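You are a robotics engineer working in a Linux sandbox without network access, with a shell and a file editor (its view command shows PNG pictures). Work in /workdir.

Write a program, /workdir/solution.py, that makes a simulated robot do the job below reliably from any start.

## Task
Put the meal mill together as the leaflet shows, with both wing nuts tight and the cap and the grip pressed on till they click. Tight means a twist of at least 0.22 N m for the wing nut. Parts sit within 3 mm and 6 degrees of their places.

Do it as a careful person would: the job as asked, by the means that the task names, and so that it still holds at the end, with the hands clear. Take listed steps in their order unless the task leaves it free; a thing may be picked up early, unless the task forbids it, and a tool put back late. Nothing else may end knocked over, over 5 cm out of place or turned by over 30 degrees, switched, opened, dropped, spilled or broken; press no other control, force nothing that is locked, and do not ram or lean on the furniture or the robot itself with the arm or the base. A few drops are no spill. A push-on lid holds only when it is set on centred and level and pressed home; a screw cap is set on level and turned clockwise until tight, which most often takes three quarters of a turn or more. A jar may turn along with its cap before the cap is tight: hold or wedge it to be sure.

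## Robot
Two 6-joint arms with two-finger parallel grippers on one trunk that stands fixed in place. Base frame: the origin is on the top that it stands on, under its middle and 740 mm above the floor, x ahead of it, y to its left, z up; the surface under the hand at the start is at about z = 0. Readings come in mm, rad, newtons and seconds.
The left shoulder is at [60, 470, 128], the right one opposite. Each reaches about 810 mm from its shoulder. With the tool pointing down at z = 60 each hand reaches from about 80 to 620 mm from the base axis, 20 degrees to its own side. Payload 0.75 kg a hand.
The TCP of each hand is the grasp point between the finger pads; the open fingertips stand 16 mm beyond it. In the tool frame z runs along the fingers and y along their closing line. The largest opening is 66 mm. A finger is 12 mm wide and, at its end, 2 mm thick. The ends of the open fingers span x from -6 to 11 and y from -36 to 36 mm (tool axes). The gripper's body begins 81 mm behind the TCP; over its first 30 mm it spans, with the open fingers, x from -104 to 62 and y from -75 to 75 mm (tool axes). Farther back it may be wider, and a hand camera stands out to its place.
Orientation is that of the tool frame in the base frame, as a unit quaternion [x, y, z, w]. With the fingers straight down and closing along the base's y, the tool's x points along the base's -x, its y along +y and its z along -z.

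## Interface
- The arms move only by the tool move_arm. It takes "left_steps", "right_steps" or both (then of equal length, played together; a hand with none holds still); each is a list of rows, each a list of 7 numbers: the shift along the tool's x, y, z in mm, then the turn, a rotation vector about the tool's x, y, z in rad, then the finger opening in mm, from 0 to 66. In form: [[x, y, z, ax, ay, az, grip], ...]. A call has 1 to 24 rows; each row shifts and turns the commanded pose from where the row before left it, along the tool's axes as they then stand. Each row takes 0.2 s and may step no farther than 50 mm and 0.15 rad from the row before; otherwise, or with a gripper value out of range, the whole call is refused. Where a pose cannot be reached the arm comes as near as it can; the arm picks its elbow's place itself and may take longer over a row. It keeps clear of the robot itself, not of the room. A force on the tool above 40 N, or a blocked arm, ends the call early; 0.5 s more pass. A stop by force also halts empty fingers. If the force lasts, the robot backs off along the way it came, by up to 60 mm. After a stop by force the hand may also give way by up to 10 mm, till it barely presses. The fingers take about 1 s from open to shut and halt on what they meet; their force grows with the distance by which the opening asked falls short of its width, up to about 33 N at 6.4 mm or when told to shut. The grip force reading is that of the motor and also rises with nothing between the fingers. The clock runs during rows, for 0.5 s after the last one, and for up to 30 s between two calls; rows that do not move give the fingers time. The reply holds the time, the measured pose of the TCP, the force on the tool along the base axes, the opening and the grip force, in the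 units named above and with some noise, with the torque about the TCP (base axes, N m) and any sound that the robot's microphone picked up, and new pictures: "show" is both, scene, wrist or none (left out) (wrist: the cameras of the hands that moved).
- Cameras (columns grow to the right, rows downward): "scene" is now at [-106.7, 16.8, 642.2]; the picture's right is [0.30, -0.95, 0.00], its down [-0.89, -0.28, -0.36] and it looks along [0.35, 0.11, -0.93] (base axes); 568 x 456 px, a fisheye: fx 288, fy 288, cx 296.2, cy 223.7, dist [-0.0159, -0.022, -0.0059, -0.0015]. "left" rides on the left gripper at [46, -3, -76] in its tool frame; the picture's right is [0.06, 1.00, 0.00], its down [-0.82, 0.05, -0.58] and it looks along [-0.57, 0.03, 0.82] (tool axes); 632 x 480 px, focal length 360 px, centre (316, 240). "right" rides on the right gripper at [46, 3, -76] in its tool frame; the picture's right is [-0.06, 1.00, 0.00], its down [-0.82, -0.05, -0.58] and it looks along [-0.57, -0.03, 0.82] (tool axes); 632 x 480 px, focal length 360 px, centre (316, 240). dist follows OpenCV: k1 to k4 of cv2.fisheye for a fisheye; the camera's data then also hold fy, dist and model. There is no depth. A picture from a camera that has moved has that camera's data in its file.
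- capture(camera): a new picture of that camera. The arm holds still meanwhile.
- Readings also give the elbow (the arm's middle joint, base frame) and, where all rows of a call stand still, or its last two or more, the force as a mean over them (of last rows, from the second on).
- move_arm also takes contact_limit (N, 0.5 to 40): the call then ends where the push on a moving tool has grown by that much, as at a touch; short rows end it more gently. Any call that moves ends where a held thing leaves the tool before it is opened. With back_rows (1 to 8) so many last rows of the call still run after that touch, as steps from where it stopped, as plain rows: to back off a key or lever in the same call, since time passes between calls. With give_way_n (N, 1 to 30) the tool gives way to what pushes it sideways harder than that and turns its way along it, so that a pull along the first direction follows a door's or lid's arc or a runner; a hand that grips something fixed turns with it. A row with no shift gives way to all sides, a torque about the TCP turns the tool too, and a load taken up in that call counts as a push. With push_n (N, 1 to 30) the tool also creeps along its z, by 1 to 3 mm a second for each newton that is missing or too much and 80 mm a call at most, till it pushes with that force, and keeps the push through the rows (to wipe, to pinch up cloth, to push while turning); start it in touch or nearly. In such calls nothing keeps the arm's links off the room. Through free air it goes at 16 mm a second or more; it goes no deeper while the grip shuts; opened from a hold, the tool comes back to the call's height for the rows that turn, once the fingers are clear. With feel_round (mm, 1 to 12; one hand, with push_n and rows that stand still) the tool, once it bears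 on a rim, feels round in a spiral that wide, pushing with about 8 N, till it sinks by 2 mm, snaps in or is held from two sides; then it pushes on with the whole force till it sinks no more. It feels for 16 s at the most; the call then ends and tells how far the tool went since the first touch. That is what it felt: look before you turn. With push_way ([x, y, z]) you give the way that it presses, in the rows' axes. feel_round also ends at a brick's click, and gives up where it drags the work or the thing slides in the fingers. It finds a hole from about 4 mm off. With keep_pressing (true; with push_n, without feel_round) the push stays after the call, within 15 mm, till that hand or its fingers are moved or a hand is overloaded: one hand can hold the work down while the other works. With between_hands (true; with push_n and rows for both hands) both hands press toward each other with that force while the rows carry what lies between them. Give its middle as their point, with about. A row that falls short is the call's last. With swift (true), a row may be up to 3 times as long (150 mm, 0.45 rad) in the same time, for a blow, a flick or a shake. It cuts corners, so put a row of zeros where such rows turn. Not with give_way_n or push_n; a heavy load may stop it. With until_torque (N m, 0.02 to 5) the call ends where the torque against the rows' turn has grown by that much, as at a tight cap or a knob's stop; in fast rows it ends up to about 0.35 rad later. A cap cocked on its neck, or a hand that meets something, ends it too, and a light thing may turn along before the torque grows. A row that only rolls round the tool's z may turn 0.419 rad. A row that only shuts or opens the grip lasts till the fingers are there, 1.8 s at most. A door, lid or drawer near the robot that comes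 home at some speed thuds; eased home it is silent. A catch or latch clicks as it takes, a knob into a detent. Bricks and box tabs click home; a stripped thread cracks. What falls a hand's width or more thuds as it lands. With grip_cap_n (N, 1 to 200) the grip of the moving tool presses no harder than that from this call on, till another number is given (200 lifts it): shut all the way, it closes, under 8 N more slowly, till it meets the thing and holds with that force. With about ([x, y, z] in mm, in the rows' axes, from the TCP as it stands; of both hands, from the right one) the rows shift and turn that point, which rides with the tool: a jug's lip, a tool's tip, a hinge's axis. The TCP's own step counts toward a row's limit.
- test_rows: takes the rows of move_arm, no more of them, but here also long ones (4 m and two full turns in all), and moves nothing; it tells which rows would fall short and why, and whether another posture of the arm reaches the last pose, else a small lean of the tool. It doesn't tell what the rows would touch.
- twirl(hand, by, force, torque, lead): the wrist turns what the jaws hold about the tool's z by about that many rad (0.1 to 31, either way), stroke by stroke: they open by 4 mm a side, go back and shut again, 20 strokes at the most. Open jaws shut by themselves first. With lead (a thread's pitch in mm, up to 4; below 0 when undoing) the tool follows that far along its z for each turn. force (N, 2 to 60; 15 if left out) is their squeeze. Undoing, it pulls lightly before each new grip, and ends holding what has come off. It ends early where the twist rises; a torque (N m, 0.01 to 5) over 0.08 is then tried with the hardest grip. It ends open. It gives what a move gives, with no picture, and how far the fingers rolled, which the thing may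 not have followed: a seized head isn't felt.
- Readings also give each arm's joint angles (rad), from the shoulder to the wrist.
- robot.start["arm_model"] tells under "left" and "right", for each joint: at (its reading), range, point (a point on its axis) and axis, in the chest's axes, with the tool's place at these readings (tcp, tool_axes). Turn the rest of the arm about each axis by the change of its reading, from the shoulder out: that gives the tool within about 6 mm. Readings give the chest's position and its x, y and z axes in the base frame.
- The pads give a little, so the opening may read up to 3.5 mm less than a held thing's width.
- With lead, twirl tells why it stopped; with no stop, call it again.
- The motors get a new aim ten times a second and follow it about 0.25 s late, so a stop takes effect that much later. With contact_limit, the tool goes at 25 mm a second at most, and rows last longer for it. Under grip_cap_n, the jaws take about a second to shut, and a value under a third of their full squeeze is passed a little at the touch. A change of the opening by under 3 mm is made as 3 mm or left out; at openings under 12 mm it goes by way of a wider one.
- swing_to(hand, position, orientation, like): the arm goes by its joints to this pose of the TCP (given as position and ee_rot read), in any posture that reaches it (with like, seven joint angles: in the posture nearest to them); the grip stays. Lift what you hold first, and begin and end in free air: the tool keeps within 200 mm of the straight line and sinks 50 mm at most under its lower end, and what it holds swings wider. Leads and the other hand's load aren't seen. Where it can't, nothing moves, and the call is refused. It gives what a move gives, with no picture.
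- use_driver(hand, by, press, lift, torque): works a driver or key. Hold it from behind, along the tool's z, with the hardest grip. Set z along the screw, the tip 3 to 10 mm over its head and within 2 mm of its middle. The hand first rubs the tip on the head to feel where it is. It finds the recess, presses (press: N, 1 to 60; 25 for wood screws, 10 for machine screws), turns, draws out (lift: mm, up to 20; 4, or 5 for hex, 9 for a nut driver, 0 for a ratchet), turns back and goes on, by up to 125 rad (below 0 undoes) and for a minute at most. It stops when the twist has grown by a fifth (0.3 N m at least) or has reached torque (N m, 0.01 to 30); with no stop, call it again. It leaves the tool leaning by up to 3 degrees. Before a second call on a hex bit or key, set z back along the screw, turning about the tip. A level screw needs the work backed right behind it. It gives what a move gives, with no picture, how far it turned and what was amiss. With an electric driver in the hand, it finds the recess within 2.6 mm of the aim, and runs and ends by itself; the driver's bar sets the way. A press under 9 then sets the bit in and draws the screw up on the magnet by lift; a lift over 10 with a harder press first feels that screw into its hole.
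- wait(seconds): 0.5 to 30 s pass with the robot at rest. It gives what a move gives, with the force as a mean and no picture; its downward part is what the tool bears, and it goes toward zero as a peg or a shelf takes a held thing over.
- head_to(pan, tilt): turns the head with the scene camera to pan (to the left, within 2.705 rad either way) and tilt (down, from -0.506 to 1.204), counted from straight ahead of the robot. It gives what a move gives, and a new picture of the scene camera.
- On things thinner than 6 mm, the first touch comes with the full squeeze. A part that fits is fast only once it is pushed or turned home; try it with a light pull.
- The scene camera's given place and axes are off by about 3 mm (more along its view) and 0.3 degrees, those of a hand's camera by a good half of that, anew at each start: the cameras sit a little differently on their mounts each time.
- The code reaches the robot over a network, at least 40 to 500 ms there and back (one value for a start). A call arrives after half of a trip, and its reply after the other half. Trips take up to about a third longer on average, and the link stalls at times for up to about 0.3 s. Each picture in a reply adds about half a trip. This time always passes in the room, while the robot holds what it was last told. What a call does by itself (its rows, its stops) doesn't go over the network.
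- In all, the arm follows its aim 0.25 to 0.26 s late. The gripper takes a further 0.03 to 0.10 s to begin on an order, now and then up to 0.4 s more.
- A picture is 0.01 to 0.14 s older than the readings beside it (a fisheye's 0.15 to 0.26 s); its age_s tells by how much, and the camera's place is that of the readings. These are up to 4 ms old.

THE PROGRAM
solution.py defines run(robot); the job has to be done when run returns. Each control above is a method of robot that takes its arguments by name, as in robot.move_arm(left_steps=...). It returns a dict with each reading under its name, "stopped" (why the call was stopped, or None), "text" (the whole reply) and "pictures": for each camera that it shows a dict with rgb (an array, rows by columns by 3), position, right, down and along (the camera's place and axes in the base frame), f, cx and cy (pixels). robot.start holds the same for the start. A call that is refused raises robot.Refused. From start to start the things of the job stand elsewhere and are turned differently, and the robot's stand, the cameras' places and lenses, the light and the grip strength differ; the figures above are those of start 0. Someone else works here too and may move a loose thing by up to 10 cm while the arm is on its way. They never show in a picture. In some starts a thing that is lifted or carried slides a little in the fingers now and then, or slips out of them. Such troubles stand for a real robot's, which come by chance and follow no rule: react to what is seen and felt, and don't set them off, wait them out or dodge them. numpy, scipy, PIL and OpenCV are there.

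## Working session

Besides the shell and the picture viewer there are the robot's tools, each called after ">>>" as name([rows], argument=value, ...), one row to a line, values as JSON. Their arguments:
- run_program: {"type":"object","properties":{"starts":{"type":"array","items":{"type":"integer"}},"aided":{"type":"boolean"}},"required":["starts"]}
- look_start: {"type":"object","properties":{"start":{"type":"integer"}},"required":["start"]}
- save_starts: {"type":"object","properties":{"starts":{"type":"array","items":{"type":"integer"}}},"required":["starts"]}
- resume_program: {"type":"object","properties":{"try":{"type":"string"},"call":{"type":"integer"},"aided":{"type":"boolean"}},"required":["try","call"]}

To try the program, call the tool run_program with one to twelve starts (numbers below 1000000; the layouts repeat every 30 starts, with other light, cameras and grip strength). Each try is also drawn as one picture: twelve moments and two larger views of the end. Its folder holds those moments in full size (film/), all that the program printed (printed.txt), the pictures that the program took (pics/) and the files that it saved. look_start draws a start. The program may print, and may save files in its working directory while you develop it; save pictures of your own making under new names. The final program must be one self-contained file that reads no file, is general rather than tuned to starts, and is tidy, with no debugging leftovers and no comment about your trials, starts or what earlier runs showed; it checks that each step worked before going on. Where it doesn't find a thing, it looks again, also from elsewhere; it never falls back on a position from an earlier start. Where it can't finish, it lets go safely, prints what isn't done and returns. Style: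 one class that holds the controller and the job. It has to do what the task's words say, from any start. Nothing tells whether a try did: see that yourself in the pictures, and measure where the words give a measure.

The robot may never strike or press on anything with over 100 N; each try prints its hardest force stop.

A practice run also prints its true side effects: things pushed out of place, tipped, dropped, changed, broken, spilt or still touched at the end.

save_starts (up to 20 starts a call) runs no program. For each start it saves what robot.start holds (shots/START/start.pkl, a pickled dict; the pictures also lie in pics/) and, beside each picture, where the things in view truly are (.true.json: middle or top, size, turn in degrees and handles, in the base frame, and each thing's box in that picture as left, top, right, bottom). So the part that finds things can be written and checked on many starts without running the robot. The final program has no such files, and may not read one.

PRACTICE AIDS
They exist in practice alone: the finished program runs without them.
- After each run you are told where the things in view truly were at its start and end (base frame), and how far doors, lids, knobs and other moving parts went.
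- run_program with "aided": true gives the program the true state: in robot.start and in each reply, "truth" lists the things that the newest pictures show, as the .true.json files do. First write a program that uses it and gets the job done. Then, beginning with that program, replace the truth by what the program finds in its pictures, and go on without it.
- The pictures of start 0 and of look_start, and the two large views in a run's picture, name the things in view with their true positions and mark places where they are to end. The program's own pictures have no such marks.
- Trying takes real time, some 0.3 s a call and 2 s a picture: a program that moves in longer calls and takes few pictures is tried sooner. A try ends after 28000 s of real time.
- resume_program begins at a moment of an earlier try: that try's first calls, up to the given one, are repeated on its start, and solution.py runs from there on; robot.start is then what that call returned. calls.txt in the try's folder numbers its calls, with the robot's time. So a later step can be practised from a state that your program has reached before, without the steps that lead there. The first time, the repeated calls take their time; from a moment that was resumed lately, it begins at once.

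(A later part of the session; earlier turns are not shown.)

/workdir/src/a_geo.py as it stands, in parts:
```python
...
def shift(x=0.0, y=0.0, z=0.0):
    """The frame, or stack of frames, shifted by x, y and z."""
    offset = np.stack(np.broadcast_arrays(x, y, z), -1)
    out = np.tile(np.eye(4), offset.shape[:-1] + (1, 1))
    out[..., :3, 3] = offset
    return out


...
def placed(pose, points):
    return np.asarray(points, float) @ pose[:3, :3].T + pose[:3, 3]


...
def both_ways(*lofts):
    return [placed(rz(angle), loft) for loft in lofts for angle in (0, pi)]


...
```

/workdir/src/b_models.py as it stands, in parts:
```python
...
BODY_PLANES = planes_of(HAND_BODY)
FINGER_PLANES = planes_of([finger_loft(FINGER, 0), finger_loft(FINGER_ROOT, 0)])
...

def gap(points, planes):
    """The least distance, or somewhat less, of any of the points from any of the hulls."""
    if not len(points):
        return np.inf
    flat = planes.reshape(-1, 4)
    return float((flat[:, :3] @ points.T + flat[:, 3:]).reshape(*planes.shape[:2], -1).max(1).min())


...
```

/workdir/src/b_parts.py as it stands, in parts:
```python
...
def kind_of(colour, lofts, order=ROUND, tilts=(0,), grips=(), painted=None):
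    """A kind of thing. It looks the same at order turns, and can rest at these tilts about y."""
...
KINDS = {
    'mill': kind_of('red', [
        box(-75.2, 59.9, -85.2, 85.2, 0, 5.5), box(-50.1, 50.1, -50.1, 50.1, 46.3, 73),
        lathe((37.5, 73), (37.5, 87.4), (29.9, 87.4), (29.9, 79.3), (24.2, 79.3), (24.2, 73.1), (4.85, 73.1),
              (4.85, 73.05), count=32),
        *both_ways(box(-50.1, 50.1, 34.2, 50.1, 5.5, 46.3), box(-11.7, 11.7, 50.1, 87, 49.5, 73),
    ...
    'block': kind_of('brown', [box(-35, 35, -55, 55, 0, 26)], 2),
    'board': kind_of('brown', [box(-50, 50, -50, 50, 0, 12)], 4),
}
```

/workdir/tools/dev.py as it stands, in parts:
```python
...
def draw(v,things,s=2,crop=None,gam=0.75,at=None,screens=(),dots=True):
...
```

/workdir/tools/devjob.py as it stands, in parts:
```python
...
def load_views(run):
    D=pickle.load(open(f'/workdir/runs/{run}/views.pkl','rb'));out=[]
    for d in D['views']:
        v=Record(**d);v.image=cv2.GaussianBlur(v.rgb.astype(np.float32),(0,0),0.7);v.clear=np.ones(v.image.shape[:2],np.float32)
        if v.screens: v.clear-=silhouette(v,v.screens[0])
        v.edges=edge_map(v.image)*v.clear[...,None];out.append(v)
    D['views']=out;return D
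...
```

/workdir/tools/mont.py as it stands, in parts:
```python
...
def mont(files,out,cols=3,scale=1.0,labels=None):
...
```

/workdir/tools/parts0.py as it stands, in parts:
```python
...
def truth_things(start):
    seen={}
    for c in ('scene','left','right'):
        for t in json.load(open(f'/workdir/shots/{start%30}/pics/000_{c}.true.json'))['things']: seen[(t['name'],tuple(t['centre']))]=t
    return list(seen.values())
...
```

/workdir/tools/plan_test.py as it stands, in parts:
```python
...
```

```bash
        return max(norm(np.cross(offset, way)), abs(offset @ way) / 2, norm(error[3:]) * 45)

    def settle(self, hand, pose, way=DOWN, back=7.0, tolerance=0.6, tries=5):
        """Brings the tool exactly to a pose, with all joints arriving as if it went on along way."""
        goal = self.joints_for(hand, pose)
        before = self.joints_for(hand, shift(*(-back * way)) @ pose)
        if min(joint_room(goal), joint_room(before)) < -0.12:
            return np.inf
        before -= 0.007 * np.where(goal > before, 1, -1)
        for _ in range(tries):
            lead = int(norm((before - self.arms[hand].joints) * JOINT_LEVER) / 15) + 2
            self.follow(hand, [*np.linspace(self.arms[hand].joints, before, lead)[1:], before,
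                               *np.linspace(before, goal, 6)[1:]])
            if self.error_from(hand, pose, way) < tolerance:
                break
        return self.error_from(hand, pose, way)

    def open_to(self, hand, opening, **options):
        arm = self.arms[hand]
        arm.order = float(np.clip(opening, 0, FULL_OPENING))
        self.send(hand, [arm.aim] * 2, **options)

    def fixtures(self, without=()):
        """Points on all that stands still."""
        clouds = [placed(t.pose, t.kind.cloud) for t in self.things if not any(t is w for w in without)]
        clouds += [MAST, *(PEDESTAL + shoulder * (1, 1, 0) for shoulder in SHOULDER.values())]
        return np.concatenate(clouds).astype(np.float32)

    def arm_cloud(self, hand, joints):
        elbow, wrist, _ = (frame[:3, 3] for frame in links(hand, joints + self.arms[hand].offsets))
        return np.concatenate([placed(self.pose_at(hand, joints), HAND_CLOUD), rod_cloud(elbow, wrist, 36),
                               rod_cloud(SHOULDER[hand], elbow, 45)]).astype(np.float32)

    def obstacles(self, hand):
        """Points on all that this hand could hit."""
        other = OTHER[hand]
        return np.r_[self.fixtures([self.arms[hand].load]), self.arm_cloud(other, self.arms[other].joints)]

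    def clearance(self, hand, joints, points, opening=None, floor=0.0, enough=40.0):
        """The least gap between the arm, at these joints, and the points, the table or the walls."""
        arm = self.arms[hand]
        opening = arm.order if opening is None else opening
        elbow, wrist, tool = links(hand, joints + arm.offsets)
        elbow, wrist, tool = elbow[:3, 3], wrist[:3, 3], tool @ arm.mount
        corners = HAND_CORNERS + np.outer(HAND_CORNERS[:, 2] > -60, (0, opening / 2, 0)) * np.sign(HAND_CORNERS)
        corners = placed(tool, corners)
        if arm.load is not None:
            load = box_corners(arm.load.kind.mesh.corners)
            corners = np.r_[corners, placed(tool @ arm.held, load)]
        reach = np.r_[corners, [wrist, elbow]] - self.mill.pose[:3, 3]
        gaps = [enough, corners[:, 2].min() - floor, (ROOM_HIGH - reach).min()]
        near = points[((points > corners.min(0) - enough) & (points < corners.max(0) + enough)).all(1)]
        if arm.load is not None:
            inside = placed(inv(tool @ arm.held), near)
            gaps.append(np.maximum(load.min(0) - inside, inside - load.max(0)).max(1).min(initial=enough))
        near = ((near - tool[:3, 3]) @ tool[:3, :3]).astype(np.float32)
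        gaps.append(gap(near[near[:, 2] < enough - 64], BODY_PLANES) - 2)
        near[:, 1] = abs(near[:, 1]) - opening / 2
        gaps.append(gap(near[(abs(near) < np.add((27, 25, 75), enough)).all(1)], FINGER_PLANES))
        for start, end, radius in ((wrist, elbow, 40), (elbow, 0.6 * elbow + 0.4 * SHOULDER[hand], 44)):
            near = points[points[:, 2] > min(start[2], end[2]) - radius - enough] - start
            share = np.clip(near @ (end - start) / norm(end - start) ** 2, 0, 1)
            gaps.append(norm(near - share[:, None] * (end - start), axis=1).min(initial=99) - radius)
        return min(gaps)

    def route(self, hand, goal, margin):
        """Joint positions by which the arm gets to goal without touching anything, or None."""
        arm, points = self.arms[hand], self.obstacles(hand)
        ends = np.array([arm.joints, goal])
        end_gaps = np.array([self.clearance(hand, q, points, enough=margin + 3) for q in ends])
        end_spots = forward(hand, ends)[:, :3, 3]

        def free(joints):
            away = norm(end_spots - forward(hand, joints)[:3, 3], axis=1)
            need = min(margin, (end_gaps - 3 + 0.12 * away).min())
            return self.clearance(hand, joints, points, enough=margin) >= need

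        nodes = [arm.rest]
        for end in ends:
            pose = self.pose_at(hand, end)
            nodes += [self.joints_for(hand, shift(z=rise) @ pose @ shift(z=-back))
                      for rise, back in ((25, 0), (60, 0), (130, 0), (0, 40), (40, 70))]
            nodes += [end - (0, lift, bend, 0, 0, 0)
                      for lift, bend in ((0.15, 0), (0.35, 0), (0.7, 0), (0.6, -0.4), (0.2, 0.5))]
        for extra in (0, 25, 60, 120):
            mixes = self.random.uniform(size=(extra, 6))
            nodes += list(ends[0] * mixes + ends[1] * (1 - mixes) - (0, 0.4, 0, 0, 0, 0)
                          + self.random.normal(size=(extra, 6)) * 0.35)
            nodes = [q for q in nodes if joint_room(q) > 0 and free(q)]
            graph = np.array([*ends, *nodes])
            lengths = norm((graph[:, None] - graph) * JOINT_LEVER, axis=2) + 30
            tested = set()
            while True:
                total, before = dijkstra(lengths, indices=1, return_predecessors=True)
                if np.isinf(total[0]):
                    break
                chain = [0]
                while chain[-1] != 1:
                    chain.append(before[chain[-1]])
                for a, b in zip(chain, chain[1:]):
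                    if (a, b) not in tested:
                        tested.add((a, b))
                        steps = np.linspace(graph[a], graph[b], int(lengths[a, b] / 20) + 2)[1:-1]
                        if not all(free(q) for q in self.random.permutation(steps)):
                            lengths[a, b] = lengths[b, a] = 0
                            break
                else:
                    return graph[chain]
        return None

    def travel(self, hand, goal, margin=25.0):
        """Takes the arm through free air to the joint position goal."""
        route = self.route(hand, goal, margin) if joint_room(goal) > -0.12 else None
        if route is None:
            return False
        path = []
        for first, last in zip(route, route[1:]):
            count = int(norm((last - first) * JOINT_LEVER) / 32) + 3
            path += [first + (last - first) * (1 - np.cos(pi * (i + 1) / count)) / 2 for i in range(count)]
        self.arms[hand].trim = np.eye(4)
        return self.follow(hand, path)

    def park(self, hand):
        arm = self.arms[hand]
        if abs(arm.joints - arm.rest).max() > 0.1:
            self.travel(hand, arm.rest)
E
cat > src/e_look.py <<'E'

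    # ----------------------------------------------------------------------- looking

    def look(self, camera):
        """Takes a picture and gives it its true pose, its edges and its colours."""
        picture = self.robot.capture(camera=camera)['pictures'][camera]
        image = cv2.GaussianBlur(picture['rgb'].astype(np.float32), (0, 0), 0.7)
        view = Record(camera=camera, image=image, focal=picture['f'], dist=picture.get('dist'),
                      centre=np.array([picture['cx'], picture['cy']]) - 0.5, pose=camera_pose(picture), screens=[])
        if camera in SIDE:
            arm, other = self.arms[camera], OTHER[camera]
            self.note_pose(camera, view.pose @ inv(arm.given_lens))
            view.joints, view.pose = arm.joints, self.pose_at(camera) @ arm.lens
            view.screens = [facing(solid(*fingers(arm.opening, 0.9)), inv(arm.lens)),
                            facing(solid(*fingers(self.arms[other].opening, 1.5), *HAND_BODY),
                                   inv(view.pose) @ self.pose_at(other))]
        self.digest(view)
        return view

    def digest(self, view):
        view.clear = np.ones(view.image.shape[:2], np.float32)
        for screen in view.screens:
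            view.clear *= 1 - silhouette(view, screen)
        view.edges = edge_map(view.image) * view.clear[..., None]
        spots = self.shown(view, view.pose, WORK_AREA + (self.mill.pose[:3, 3] if self.mill else (300, 0, 0)))[1]
        if len(spots) > 15 or view.camera not in self.table_colour:
            self.table_colour[view.camera] = np.median(view.image[spots[:, 1], spots[:, 0]], axis=0)
        view.colours = colour_maps(view.image, view.clear, self.table_colour[view.camera])

    @staticmethod
    def shown(view, pose, points, border=4):
        """Which points this view's camera would show from a pose, and their pixels."""
        seen = placed(inv(pose), points)
        pixels = np.round(project(view, seen).clip(-9, 9999)).astype(int)
        shown = (seen[:, 2] > 1) & in_picture(view, pixels, border)
        shown[shown] = view.clear[pixels[shown, 1], pixels[shown, 0]] > 0
        return shown, pixels[shown]

    def viewpoints(self, hand, target, distances, elevations, rolls=(0,), turn=15):
        """The joint positions at which the hand's camera looks at a point."""
        distance, elevation, heading, roll = np.array(
            list(product(distances, elevations, range(0, 360, turn), rolls)), float).T
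        tools = pointing(radians(heading), radians(55 - elevation)) @ rz(radians(roll))
        cameras = tools @ self.arms[hand].lens
        tools[:, :3, 3] = target - cameras[:, :3, 3] - cameras[:, :3, 2] * distance[:, None]
        joints = self.joints_for(hand, tools)
        return joints[joint_room(joints) > 0.05]

    def face(self, hand, target, radius, distances, elevations, cost_of, keep_off=(), floor=50.0):
        """Takes the hand's camera to a clear view of a point. cost_of judges the lines of sight."""
        arm = self.arms[hand]
        choices = self.viewpoints(hand, target, distances, elevations)
        eyes = (self.pose_at(hand, choices) @ arm.lens)[:, :3, 3]
        costs = cost_of(target - eyes) + norm((choices - arm.joints) * JOINT_LEVER, axis=1) / 3000
        points = np.concatenate([self.obstacles(hand), *keep_off])
        around = points[norm(points - target, axis=1) > radius] - target
        for i in np.argsort(costs):
            ray = unit(eyes[i] - target)
            ahead = around[(around @ ray > 0) & (around @ ray < norm(eyes[i] - target))]
            if (norm(np.cross(ahead, ray), axis=1).min(initial=99) > 9
                    and self.clearance(hand, choices[i], points, FULL_OPENING, floor, 22) >= 22):
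                arm.order = FULL_OPENING
                if self.travel(hand, choices[i]):
                    return True
        return False

    # ------------------------------------------------------------------- calibrating

    def find_mill(self):
        """Finds the mill's body, the largest red thing, with the head's camera."""
        kind = KINDS['mill']
        for pan, tilt in ((0.0, 1.1), (0.3, 0.95), (-0.3, 0.95)):
            self.note(self.robot.head_to(pan=pan, tilt=tilt))
            view = self.look('scene')
            spots = ground(view, np.dstack(np.indices(view.clear.shape)[::-1]), 40)
            red = (view.colours['red'] > 0.5) & (abs(spots - (375, 0, 40)) < (275, 450, 1)).all(2)
            count, _, sizes, centres = cv2.connectedComponentsWithStats(
                cv2.morphologyEx(red.astype(np.uint8), cv2.MORPH_OPEN, np.ones((5, 5))))
            if count > 1:
                x, y, _ = ground(view, centres[1 + sizes[1:, cv2.CC_STAT_AREA].argmax()], 45)
                mill = Record(name='mill', kind=kind, seated=True)
                starts = [shift(x, y) @ rz(radians(yaw)) for yaw in range(-40, 41, 10)]
                if locate([view], mill, starts, 30, (10, 10, 0, 0, 0, 0.2)) > 0.4:
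                    self.mill = mill
                    self.things.append(mill)
                    return True
        return False

    def fit_lens(self, hand, views):
        """Finds where the camera truly sits on the hand, from the open fingers in its pictures."""
        arm, steps = self.arms[hand], []
        for view in views:
            seen = Record(**{**vars(view), 'pose': arm.given_lens, 'screens': [], 'edges': edge_map(view.image)})
            tips = Record(kind=Record(mesh=solid(*fingers(FULL_OPENING, 0, FINGER))), pose=np.eye(4))
            offset, _ = best_shift(seen, tips.kind.mesh, tips.pose, 20)
            free = loose(seen, (2, 2, 2, 0.003, 0.003, 0.003), seen.pose)
            free.step[:2] = -offset * 100 / seen.focal
            seen.pose = seen.pose @ nudge(free.step)
            refine([seen], [tips], [free], (10, 6, 4, 3, 2, 2))
            steps.append(free.step)
        arm.lens = arm.given_lens @ nudge(np.median(steps, axis=0))

    def sight_mill(self, view):
        """Finds the mill in a hand's picture and keeps that for the calibration."""
        mill = self.mill
        offset, _ = best_shift(view, mill.kind.mesh, mill.pose, 60, mill.kind.mesh, view.colours['red'])
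        view.pose = view.pose @ nudge([0, 0, 0, offset[1] / view.focal, -offset[0] / view.focal, 0])
        refine([view], [mill], [loose(view, (30, 30, 30, 0.2, 0.2, 0.2), mill.pose @ shift(z=70))],
               (14, 10, 7, 5, 3, 2, 2))
        if mill.fit > 0.4 and mill.count > 300:
            self.sightings.append((view.camera, view.joints, inv(view.pose) @ mill.pose))

    def fit_arms(self):
        """Finds the joint offsets, the hands' mounts and the mill's pose that suit all sightings."""
        first, middle = self.mill.pose, shift(z=70)

        def apply(x):
            self.mill.pose = shift(x[0], x[1]) @ first @ rz(x[2] / 300)
            for arm, values in zip(self.arms.values(), x[3:].reshape(2, 12)):
                arm.offsets, arm.mount = values[:6] / 300, nudge(np.r_[values[6:9], values[9:] / 300])

        def residuals(x):
            apply(x)
            errors = np.array([inv(self.mill.pose @ middle) @ self.pose_at(hand, joints) @ self.arms[hand].lens
                               @ seen @ middle for hand, joints, seen in self.sightings])
            return np.r_[(step_of(errors) * (1, 1, 1, 200, 200, 200)).ravel(), 0.06 * x]

        result = least_squares(residuals, np.zeros(27), loss='soft_l1')
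        apply(result.x)
        return result.fun[:-27].reshape(-1, 6)

    def tour(self, hand, goals):
        """Takes a picture from each of some joint positions high over the table."""
        arm, goals, views = self.arms[hand], list(goals), []
        while goals:
            goal = goals.pop(int(norm((goals - arm.joints) * JOINT_LEVER, axis=1).argmin()))
            if self.travel(hand, goal, 35):
                views.append(self.look(hand))
        self.park(hand)
        return views

    def calibrate(self):
        """Shows the mill to each hand's camera from widely different postures. Returns the views."""
        views = []
        for hand in SIDE:
            points, choices = self.obstacles(hand), []
            for distance in range(280, 700, 50):
                if len(choices) < 120 or distance < 450:
                    choices += [q for q in self.viewpoints(hand, placed(self.mill.pose, (0, 0, 70)), [distance],
                                                           range(15, 90, 8), (-30, 0, 30))
                                if self.clearance(hand, q, points, floor=225) >= 36]
            choices, chosen = np.array(choices), [self.arms[hand].joints]
            for _ in range(9):
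                chosen.append(choices[norm(choices[:, None] - chosen, axis=2).min(1).argmax()])
            own = self.tour(hand, chosen[1:])
            for view in own:
                self.sight_mill(view)
            self.fit_lens(hand, own)
            views += own
        self.misfit = self.fit_arms()
        for view in views:
            view.pose = self.pose_at(view.camera, view.joints) @ self.arms[view.camera].lens
        return views

    # ----------------------------------------------------------------- finding things

    def covered(self, view, pose, spots):
        """Which spots this view's camera would show well from a pose."""
        rays = pose[:3, 3] - spots
        return self.shown(view, pose, spots, 30)[0] & (norm(rays, axis=1) < 560) & (unit(rays)[:, 2] > 0.7)

    def survey(self, views):
        """Adds views from above till they show each spot of the work area twice."""
        spots = placed(self.mill.pose, WORK_AREA)
        for hand in SIDE:
            sample = next(view for view in views if view.camera == hand)
            own = spots[:, 1] * SIDE[hand] < 20
            points = self.obstacles(hand)
            choices = np.concatenate([self.viewpoints(hand, spot, (400,), (65, 85), turn=45)
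                                      for spot in spots[own][::5]])
            cover = np.array([self.covered(sample, pose, spots) & own
                              for pose in self.pose_at(hand, choices) @ self.arms[hand].lens])
            need, goals = 2.0 - sum(self.covered(view, view.pose, spots) for view in views), []
            while len(goals) < 6:
                gains = cover @ need.clip(0, 2) ** 2
                best = gains.argmax()
                if gains[best] < 12:
                    break
                if self.clearance(hand, choices[best], points, floor=215) >= 36:
                    goals.append(choices[best])
                    need -= cover[best]
                cover[norm(choices - choices[best], axis=1) < 0.25] = False
            views += self.tour(hand, goals)
        return views

    def inspect(self, thing):
        """Looks closely at a loose part, and finds out where and how it rests."""
        kind, middle = thing.kind, middle_of(thing)
        nearest = 130 + kind.radius * 1.3
        for hand in sorted(SIDE, key=lambda hand: norm(SHOULDER[hand] - middle)):
            self.park(OTHER[hand])
            steep = 62 if thing.name == 'shaft' else 75
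            if self.face(hand, middle, kind.radius + 12, np.array([0, 40, 90]) + nearest, (42, 54, 64, 75, 85),
                         lambda rays: abs(np.degrees(np.arcsin(unit(rays)[:, 2])) + steep) / 40
                         + norm(rays, axis=1) / 150):
                view = self.look(hand)
                x, y, _ = middle
                level = max(0.0, placed(thing.pose, kind.mesh.corners)[:, 2].min())
                starts = [thing.pose]
                if thing.name != 'shaft':
                    starts += resting_poses(kind, x, y, level)
                else:
                    starts += [thing.pose @ rz(radians(yaw)) for yaw in range(15, 90, 15)]
                locate([view], thing, starts, 14, (5, 5, 0.5, 0.002, 0.002, 0.2))
                if thing.name == 'wing nut' and thing.fit < 0.6:
                    centre = shift(*middle_of(thing))
                    starts = [thing.pose @ shift(z=10) @ ry(nod) @ rz(roll) @ shift(z=-10)
                              for roll in (-0.5, -0.25, 0, 0.25, 0.5) for nod in (-0.3, 0, 0.3)]
                    locate([view], thing, starts, 5, (5, 5, 2, 0.2, 0.2, 0.2))
                return thing.score > 0.35
        return False
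E
cat > src/f_plan.py <<'E'

    # ---------------------------------------------------------------------- planning

    def named(self, name):
        return next(thing for thing in self.things if thing.name == name)

    def seat_of(self, step):
        return self.named(step.base).pose @ step.seat

    def way_of(self, step):
        return self.mill.pose[:3, :3] @ step.way

    def pan_corridor(self):
        """Points on the table in front of the mill, where the pan has to pass."""
        return placed(self.mill.pose, list(product(range(-190, -60, 10), range(-40, 41, 10), [10])))

    def free_spots(self, thing):
        """Some spots of the table, well apart, where a part could be set down."""
        spots = placed(self.mill.pose, WORK_AREA)
        spots = spots[(spots[:, 0] > 80) & (spots[:, 0] < 560) & (abs(WORK_AREA[:, 1]) < 440)]
        points = self.fixtures([thing])
        if not self.named('pan').seated:
            points = np.r_[points, self.pan_corridor()]
        room = cKDTree(points[points[:, 2] < 260, :2][::3]).query(spots[:, :2])[0] - thing.kind.radius
        merit = np.where(room > 16, room.clip(0, 90) - 0.12 * abs(spots[:, 1]), -np.inf)
        chosen = []
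        while len(chosen) < 10 and merit.max() > -np.inf:
            chosen.append(spots[merit.argmax()])
            merit[norm(spots - chosen[-1], axis=1) < 110] = -np.inf
        return chosen

    def first_costs(self, hand, tools, grips, rise):
        """The least that grips at these tool poses can cost: by reach, lean and the table alone."""
        costs = np.full(tools.shape[:-2], np.inf)
        lowest = (tools[..., 2, :3] @ HAND_CORNERS.T.astype(tools.dtype)).min(-1) + tools[..., 2, 3]
        widths = np.array([grip.width for grip in grips])[:, None]
        slant = abs(tools[..., 2, 1])
        fine = (lowest - slant * (widths / 2 + 7) > 1.2) & (slant < 0.5) & (tools[..., 2, 2] < 0.2)
        room = np.minimum(joint_room(self.joints_for(hand, tools[fine])),
                          joint_room(self.joints_for(hand, shift(*rise) @ tools[fine])))
        costs[fine] = np.where(room > 0.02, 0.03 / (room.clip(0, 1) + 0.05), np.inf)
        return costs + 2 * slant * (widths > 5) + np.array([grip.cost for grip in grips])[:, None] / 2

    def least_gap(self, hand, poses, points, opening):
        """The least clearance at some tool poses; the test ends at the first one that fails."""
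        least = 15.0
        for joints in self.joints_for(hand, np.array(poses)):
            if joint_room(joints) < -0.05 or least < 1.2:
                return 0.0
            least = min(least, self.clearance(hand, joints, points, opening, enough=least))
        return least

    def table_cost(self, hand, kind, pose, grip, points):
        """What the lack of room adds to the cost of a grip on a part that rests at this pose."""
        tool, opening = pose @ grip.pose, min(FULL_OPENING, grip.width + 14)
        poses = [tool @ shift(z=-back) for back in (0, 20, APPROACH)]
        least = self.least_gap(hand, poses, np.r_[points, placed(pose, kind.cloud).astype(np.float32)], opening)
        least = min(least, self.least_gap(hand, [shift(z=35) @ tool], points, grip.width))
        return 2.5 / least if least > 1.2 else np.inf

    def seat_cost(self, hand, step, seat, grip, points):
        """The same for a part on its way to the seat; also how far before it to let go."""
        way, kind, best = self.way_of(step), KINDS[step.name], (np.inf, 0.0)
        for drop in np.linspace(0, step.drop, int(step.drop / 4) + 2):
            pose = shift(*(-drop * way)) @ seat
            tool = pose @ grip.pose
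            least = self.least_gap(hand, [tool, tool @ shift(z=-20), tool @ shift(z=-40)], points,
                                   min(FULL_OPENING, grip.width + 9))
            if least > 1.2:
                best = min(best, (2.5 / least + drop / 15, drop))
            if least > 5:
                break
        if best[0] < np.inf:
            poses = [shift(*(-ahead * way)) @ seat @ grip.pose
                     for ahead in np.linspace(step.entry, best[1], int(step.entry / 25) + 2)[:-1]]
            least = self.least_gap(hand, poses, points, grip.width)
            best = (best[0] + 2.5 / least if least > 1.2 else np.inf, best[1])
        return best

    def plan(self, thing, step=None, without=()):
        """The first of the cheapest moves that bring a part to its seat, or just to a free spot.

        On its way the part may be set down on the table, to turn it or to change hands.
        """
        kind, grips, hands = thing.kind, thing.kind.grips, list(SIDE)
        points = self.fixtures([thing, *without])
        poses = np.array([grip.pose for grip in grips])[:, None]
        turns = rz(np.arange(kind.order) * 2 * pi / kind.order)
        places = [thing.pose]
        if thing.name != 'shaft':
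            places += [pose for x, y, _ in self.free_spots(thing) for pose in resting_poses(kind, x, y, step=30)
                       if pose[2, 2] > -0.9]
        # costs[place, hand, grip, turn] start as lower bounds, and are made true where they matter.
        costs = np.array([[self.first_costs(hand, place @ turns @ poses, grips, (0, 0, 35)) for hand in hands]
                          for place in places])
        tables = Record(costs=costs, least=costs.min(-1), known=np.zeros(costs.shape, bool))
        if step:
            seats = self.seat_of(step) @ rz(np.arange(step.order) * 2 * pi / step.order)
            costs = np.array([self.first_costs(hand, seats @ poses, grips, -step.entry * self.way_of(step))
                              for hand in hands]) + self.seat_bias(step, seats, poses)
            goals = Record(costs=costs, least=costs.min(-1), known=np.zeros(costs.shape, bool))
            drops = np.zeros(costs.shape)
        for _ in range(4000):
            # values[n][hand, grip] is the cost still to come for a held part, with n more stops allowed.
            values = [goals.least if step else tables.least[1:].min(0, initial=np.inf)]
            stops = []
            for _ in range(3 if step else 0):
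                onward = (tables.least[1:] + values[-1]).min((1, 2), initial=np.inf)
                stops.append(tables.least[1:] + onward[:, None, None] + 2.5)
                values.append(np.minimum(values[0], stops[-1].min(0, initial=np.inf)))
            place, chain = 0, []
            for level in range(len(values) - 1, -1, -1):
                total = tables.least[place] + values[level]
                h, g = np.unravel_index(total.argmin(), total.shape)
                if np.isinf(total[h, g]):
                    return None
                chain.append((place, h, g, tables.costs[place, h, g].argmin()))
                if step and values[level][h, g] == values[0][h, g]:
                    chain.append((h, g, goals.costs[h, g].argmin()))
                    break
                place = 1 + (stops[level - 1] if step else tables.least[1:])[:, h, g].argmin()
                chain.append((place, h, g, tables.costs[place, h, g].argmin()))
            unknown = [at for at in chain if not (tables if len(at) == 4 else goals).known[at]]
            for at in unknown:
                (h, g, k), book = at[-3:], tables if len(at) == 4 else goals
                if book is tables:
                    extra = self.table_cost(hands[h], kind, places[at[0]] @ turns[k], grips[g], points)
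                else:
                    extra, drops[at] = self.seat_cost(hands[h], step, seats[k], grips[g], points)
                book.costs[at] += extra - 0.5
                book.known[at], book.least[at[:-1]] = True, book.costs[at[:-1]].min()
            if not unknown:
                (_, h, g, k), end = chain[:2]
                final = len(end) == 3
                return Record(hand=hands[h], grip=grips[g], turn=turns[k], final=final, moves=len(chain) // 2,
                              goal=inv(self.seat_of(step)) @ seats[end[-1]] if final
                              else places[end[0]] @ turns[end[-1]], drop=drops[end] if final else 0.0)
        return None

    def seat_bias(self, step, seats, poses):
        """What a stage adds to the cost of each grip and turn at its seat."""
        lean = np.degrees(np.arccos(-poses[..., 2, 2]))
        if step.name == 'wing nut':
            return np.where(lean < 15, lean / 6, np.inf)
        if step.name == 'shaft':
            return 0.0
        return 0.0
E
cat > tools/plan_test.py <<'E'
from devjob import *
NAME={'meal pan':'pan','mill shaft':'shaft','feed worm':'worm','crank grip':'grip','shaft cap':'cap'}
def truth_pose(t):
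    n=NAME.get(t['name'],t['name']);K=KINDS[n];c=np.array(t['centre'])
    yaw=radians(t['yaw'])+(pi/2 if n in('bridge','hopper') else 0)
    if t['tilt']<20: R=rz(yaw)
    elif t['tilt']>160: R=rz(yaw)@ry(pi)
    else: R=rz(yaw)@rx(radians(90 if n!='grip' else 87))@rz(-pi/2)
    return n,shift(*c)@R@shift(*-K.middle)
def keep_outs(M):
    return [Record(name='leaflet',kind=Record(cloud=cloud_of(solid(box(150,330,130,600,0,250)),12)),pose=M,seated=False),Record(name='tin',kind=Record(cloud=cloud_of(solid(lathe((80,0),(80,260),(0,260))),12)),pose=M@shift(268,-490),seated=False)]
if __name__=='__main__':
  MM=pickle.load(open('mills.pkl','rb'))
  for s in map(int,sys.argv[1:]):
    r=pickle.load(open(f'shots/{s}/start.pkl','rb'));a=Assembler(Record(start=r))
    for arm in a.arms.values(): arm.joints=arm.rest
    a.mill=Record(name='mill',kind=KINDS['mill'],pose=MM[s],seated=True);a.things=[a.mill,*keep_outs(MM[s])]
    for t in truth_things(s):
        n,T=truth_pose(t);a.things.append(Record(name=n,kind=KINDS[n],pose=T,seated=False))
    out=[];t00=time.time()
    for st in STAGES:
        l=[t for t in a.things if t.name==st.name and not t.seated]
        if not l: out.append(st.name+':absent');continue
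        t=max(l,key=lambda t:t.pose[1,3]*np.sign(st.seat[1,3]));t0=time.time();txt=st.name+':'
        for k in range(5):
            m=a.plan(t,st)
            if m is None: txt+='NONE';t.pose=a.seat_of(st);break
            txt+='%s%d'%(m.hand[0],round(np.degrees(np.arctan2(-m.grip.pose[2,0],-m.grip.pose[2,2]))))+('d%d'%m.drop if m.drop else '')+('' if m.final else '>')
            t.pose=a.seat_of(st)@m.goal if m.final else m.goal
            if m.final: break
        if st.name=='shaft': t.pose=a.seat_of(st)@rz(-pi/2)
        t.seated=True;out.append(txt+('(%.0fs)'%(time.time()-t0) if time.time()-t0>3 else ''))
    print(s,MM[s][:2,3].round(),' '.join(out),'%.0fs'%(time.time()-t00),flush=True)
E
sed -i 's/^def find_mill/def old_find_mill/' tools/parts0.py
python tools/plan_test.py 0 20
```

```text
0 [340. -27.] shaft:r24 pan:r-15 cone burr:r-50d3(5s) worm:r46 ring burr:r54d6(3s) hopper:l20 spacer:l-12d2(4s) spacer:l-43d2(5s) bridge:r-24 bush:l-33 wing nut:l47>l12 wing nut:l47>r0 setting ring:r-12(5s) crank:l33>r-12 cap:r-12d2(5s) grip:l54 34s
20 [340.  24.] shaft:l12 pan:NONE cone burr:r-50d3(5s) worm:r46 ring burr:r54d6 hopper:l0 spacer:l-24d2(6s) spacer:l-43d2(5s) bridge:r-33 bush:l-24d2(6s) wing nut:l54>l0 wing nut:l47>r12 setting ring:r-24(3s) crank:r-24 cap:r-24d2(5s) grip:l72 35s
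```

```bash
cd /workdir; (python tools/plan_test.py $(seq 1 19) $(seq 21 29) > /tmp/plan1.txt 2>&1 &) ; python -m cProfile -s cumtime tools/plan_test.py 0 | head -32
```

```text
0 [340. -27.] shaft:r24 pan:r-15 cone burr:r-50d3(6s) worm:r46 ring burr:r54d6(4s) hopper:l20 spacer:l-12d2(5s) spacer:l-43d2(7s) bridge:r-24 bush:l-33 wing nut:l47>l12 wing nut:l47>r0 setting ring:r-12(6s) crank:l33>r-12 cap:r-12d2(6s) grip:l54 42s
         11938303 function calls (11921389 primitive calls) in 43.857 seconds

   Ordered by: cumulative time

   ncalls  tottime  percall  cumtime  percall filename:lineno(function)
    534/1    0.011    0.000   43.862   43.862 {built-in method builtins.exec}
        1    0.003    0.003   43.862   43.862 plan_test.py:1(<module>)
       19    0.407    0.021   42.107    2.216 full.py:1217(plan)
     8643    0.082    0.000   37.794    0.004 full.py:1181(least_gap)
    16750   15.903    0.001   35.441    0.002 full.py:829(clearance)
     1534    0.106    0.000   23.392    0.015 full.py:1198(seat_cost)
     1705    0.035    0.000   15.271    0.009 full.py:1190(table_cost)
   266728   14.251    0.000   14.251    0.000 {method 'reduce' of 'numpy.ufunc' objects}
    33500    0.030    0.000   11.669    0.000 {method 'all' of 'numpy.ndarray' objects}
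    33722    0.019    0.000   11.640    0.000 _methods.py:66(_all)
    16750    0.426    0.000    3.525    0.000 full.py:102(links)
    17819    0.172    0.000    3.234    0.000 full.py:729(joints_for)
    17823    1.038    0.000    2.687    0.000 full.py:115(backward)
     4588    0.376    0.000    2.655    0.001 full.py:1169(first_costs)
   175903    1.029    0.000    2.377    0.000 full.py:23(spin)
    73075    0.502    0.000    2.361    0.000 _linalg.py:2623(norm)
    99459    0.444    0.000    2.243    0.000 full.py:45(shift)
       73    0.003    0.000    2.031    0.028 __init__.py:1(<module>)
    661/1    0.004    0.000    1.724    1.724 <frozen importlib._bootstrap>:1349(_find_and_load)
    659/1    0.003    0.000    1.724    1.724 <frozen importlib._bootstrap>:1304(_find_and_load_unlocked)
    632/1    0.002    0.000    1.723    1.723 <frozen importlib._bootstrap>:911(_load_unlocked)
    512/1    0.001    0.000    1.723    1.723 <frozen importlib._bootstrap_external>:1017(exec_module)
   1561/2    0.001    0.000    1.723    0.862 <frozen importlib._bootstrap>:480(_call_with_frames_removed)
        1    0.000    0.000    1.723    1.723 devjob.py:1(<module>)
        1    0.000    0.000    1.722    1.722 parts0.py:1(<module>)
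        1    0.000    0.000    1.719    1.719 dev.py:1(<module>)
```

```bash
cd /workdir; python - <<'E'
s=open('src/b_models.py').read()
s=s.replace('''def gap(points''','''def within(points, low, high):
    """The points that lie inside a box."""
    for axis in (2, 1, 0):
        points = points[np.flatnonzero((points[:, axis] > low[axis]) & (points[:, axis] < high[axis]))]
    return points


def gap(points''')
s=s.replace('''    for axis in (2, 1, 0):
        points = points[np.flatnonzero((points[:, axis] > low[axis]) & (points[:, axis] < high[axis]))]
    return points
''','''    (x, y, z), low, high = points.T, np.float32(low), np.float32(high)
    return points.take(np.flatnonzero((x > low[0]) & (x < high[0]) & (y > low[1]) & (y < high[1])
                                      & (z > low[2]) & (z < high[2])), axis=0)
''')
open('src/b_models.py','w').write(s)
s=open('src/d_job.py').read()
s=s.replace("near = points[((points > corners.min(0) - enough) & (points < corners.max(0) + enough)).all(1)]","near = within(points, corners.min(0) - enough, corners.max(0) + enough)")
s=s.replace("""        gaps.append(gap(near[near[:, 2] < enough - 64], BODY_PLANES) - 2)
        near[:, 1] = abs(near[:, 1]) - opening / 2
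        gaps.append(gap(near[(abs(near) < np.add((27, 25, 75), enough)).all(1)], FINGER_PLANES))
""","""        gaps.append(gap(within(near, (-107 - enough, -999, -999), (68 + enough, 999, enough - 64)), BODY_PLANES) - 2)
        near[:, 1] = abs(near[:, 1]) - opening / 2
        gaps.append(gap(within(near, np.array([-27, 0, -75]) - enough, np.array([27, 24, 16]) + enough), FINGER_PLANES))
""")
s=s.replace("near = points[points[:, 2] > min(start[2], end[2]) - radius - enough] - start","near = within(points, np.minimum(start, end) - radius - enough, np.maximum(start, end) + radius + enough)\n            near = near - start")
open('src/d_job.py','w').write(s)
s=open('src/f_plan.py').read()
s=s.replace("""        least = 15.0
        for joints in""","""        least = 12.0
        points = within(points, poses[0][:3, 3] - 380, poses[0][:3, 3] + 380)
        for joints in""").replace("""        points = within(points, poses[0][:3, 3] - 380, poses[0][:3, 3] + 380)
""","")
s=s.replace("book.costs[at] += extra - 0.5","book.costs[at] += extra - (0.4 if book is tables else 0.8)")
open('src/f_plan.py','w').write(s)
E
python -m cProfile -s tottime tools/plan_test.py 0 | head -16; cat /tmp/plan1.txt
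```

```text
0 [340. -27.] shaft:r24 pan:r-15 cone burr:r-50d3(3s) worm:r40 ring burr:r54d6 hopper:l0 spacer:l-12 spacer:l-43d2(3s) bridge:r-24 bush:l-33 wing nut:l47>l12 wing nut:l47>r0 setting ring:r-12 crank:l33>r-12 cap:r-12d2 grip:l54 19s
         11156636 function calls (11139720 primitive calls) in 20.028 seconds

   Ordered by: internal time

   ncalls  tottime  percall  cumtime  percall filename:lineno(function)
    67730    6.677    0.000    7.446    0.000 full.py:259(within)
    13546    1.203    0.000   12.938    0.001 full.py:836(clearance)
    16569    0.890    0.000    2.307    0.000 full.py:115(backward)
   149713    0.820    0.000    1.904    0.000 full.py:23(spin)
   189642    0.783    0.000    0.783    0.000 {method 'reduce' of 'numpy.ufunc' objects}
    99701    0.451    0.000    0.546    0.000 shape_base.py:380(stack)
   232657    0.417    0.000    0.575    0.000 _twodim_base_impl.py:176(eye)
   232651    0.415    0.000    0.911    0.000 _shape_base_impl.py:1211(tile)
     4588    0.357    0.000    2.520    0.001 full.py:1177(first_costs)
    82938    0.349    0.000    1.750    0.000 full.py:45(shift)
Traceback (most recent call last):
  File "/workdir/tools/plan_test.py", line 19, in <module>
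    n,T=truth_pose(t);a.things.append(Record(name=n,kind=KINDS[n],pose=T,seated=False))
        ~~~~~~~~~~^^^
  File "/workdir/tools/plan_test.py", line 4, in truth_pose
    n=NAME.get(t['name'],t['name']);K=KINDS[n];c=np.array(t['centre'])
                                      ~~~~~^^^
KeyError: 'peg board'
```

```bash
cd /workdir; python - <<'E'
import sys
sys.path[:0]=['/workdir/tools']
from devjob import *
for s in range(30):
    T=truth_things(s);sh=[t for t in T if t['name']=='mill shaft']
    x=[(t['name'],t['centre'],t['size'],t['yaw']) for t in T if t['name'] not in('meal pan','mill shaft','cone burr','ring burr','feed worm','hopper','spacer','bridge','bush','setting ring','crank','wing nut','crank grip','shaft cap')]
    if x or len(T)!=16: print(s,len(T),x,sh[0]['centre'] if sh else '',sh[0]['yaw'] if sh else '')
E
```

```text
1 16 [('peg board', [255.0, 400.0, 10.0], [100.0, 100.0, 20.0], -90.0)] [283.0, 270.0, 104.0] -93.0
15 16 [('shaft block', [236.0, 267.0, 13.0], [110.0, 70.0, 26.0], -81.0)] [231.0, 296.0, 104.0] -81.0
19 16 [('bridge rest', [521.0, -257.0, 6.0], [102.0, 56.0, 12.0], -102.0)] [165.0, -8.0, 104.0] -83.0
22 16 [('peg board', [255.0, 500.0, 10.0], [100.0, 100.0, 20.0], -90.0)] [169.0, 331.0, 104.0] -81.0
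```

```bash
cd /workdir; python - <<'E'
s=open('src/b_parts.py').read()
s=s.replace("""    'board': kind_of('brown', [box(-50, 50, -50, 50, 0, 12)], 4),
""","""    'board': kind_of('brown', [box(-50, 50, -50, 50, 0, 12),
                               *(box(x - 3, x + 3, y - 3, y + 3, 12, 20) for x in (-26, 26) for y in (-26, 26))], 4),
    'rest': kind_of('brown', both_ways(box(-28, 28, 39, 51, 0, 12)), 2),
""")
open('src/b_parts.py','w').write(s)
s=open('tools/plan_test.py').read()
s=s.replace("""        n,T=truth_pose(t);a.things.append(Record(name=n,kind=KINDS[n],pose=T,seated=False))
""","""        if t['name'] in('peg board','shaft block','bridge rest'): continue
        n,T=truth_pose(t);a.things.append(Record(name=n,kind=KINDS[n],pose=T,seated=False))
        if n=='shaft': a.things.append(Record(name='block',kind=KINDS['block'],pose=T@shift(30,0,-6)@rz(pi/2),seated=False))
        if n=='bridge': a.things.append(Record(name='rest',kind=KINDS['rest'],pose=T@shift(0,0,-12),seated=False))
""")
open('tools/plan_test.py','w').write(s)
E
(python tools/plan_test.py $(seq 1 29) > /tmp/plan1.txt 2>&1 &)
python - <<'E'
import sys
sys.path[:0]=['/workdir/tools']
from devjob import *
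D=load_views('012_start20')
ims=[]
for n in (1,2,6,7,8,9,12,14,18):
    v=D['views'][n];ims.append(draw(v,[],2,(560,480),at=placed(D['mill'],(0,0,50))))
mont(ims,'view/a.png',3,1)
E
```

```text
(no output)
```

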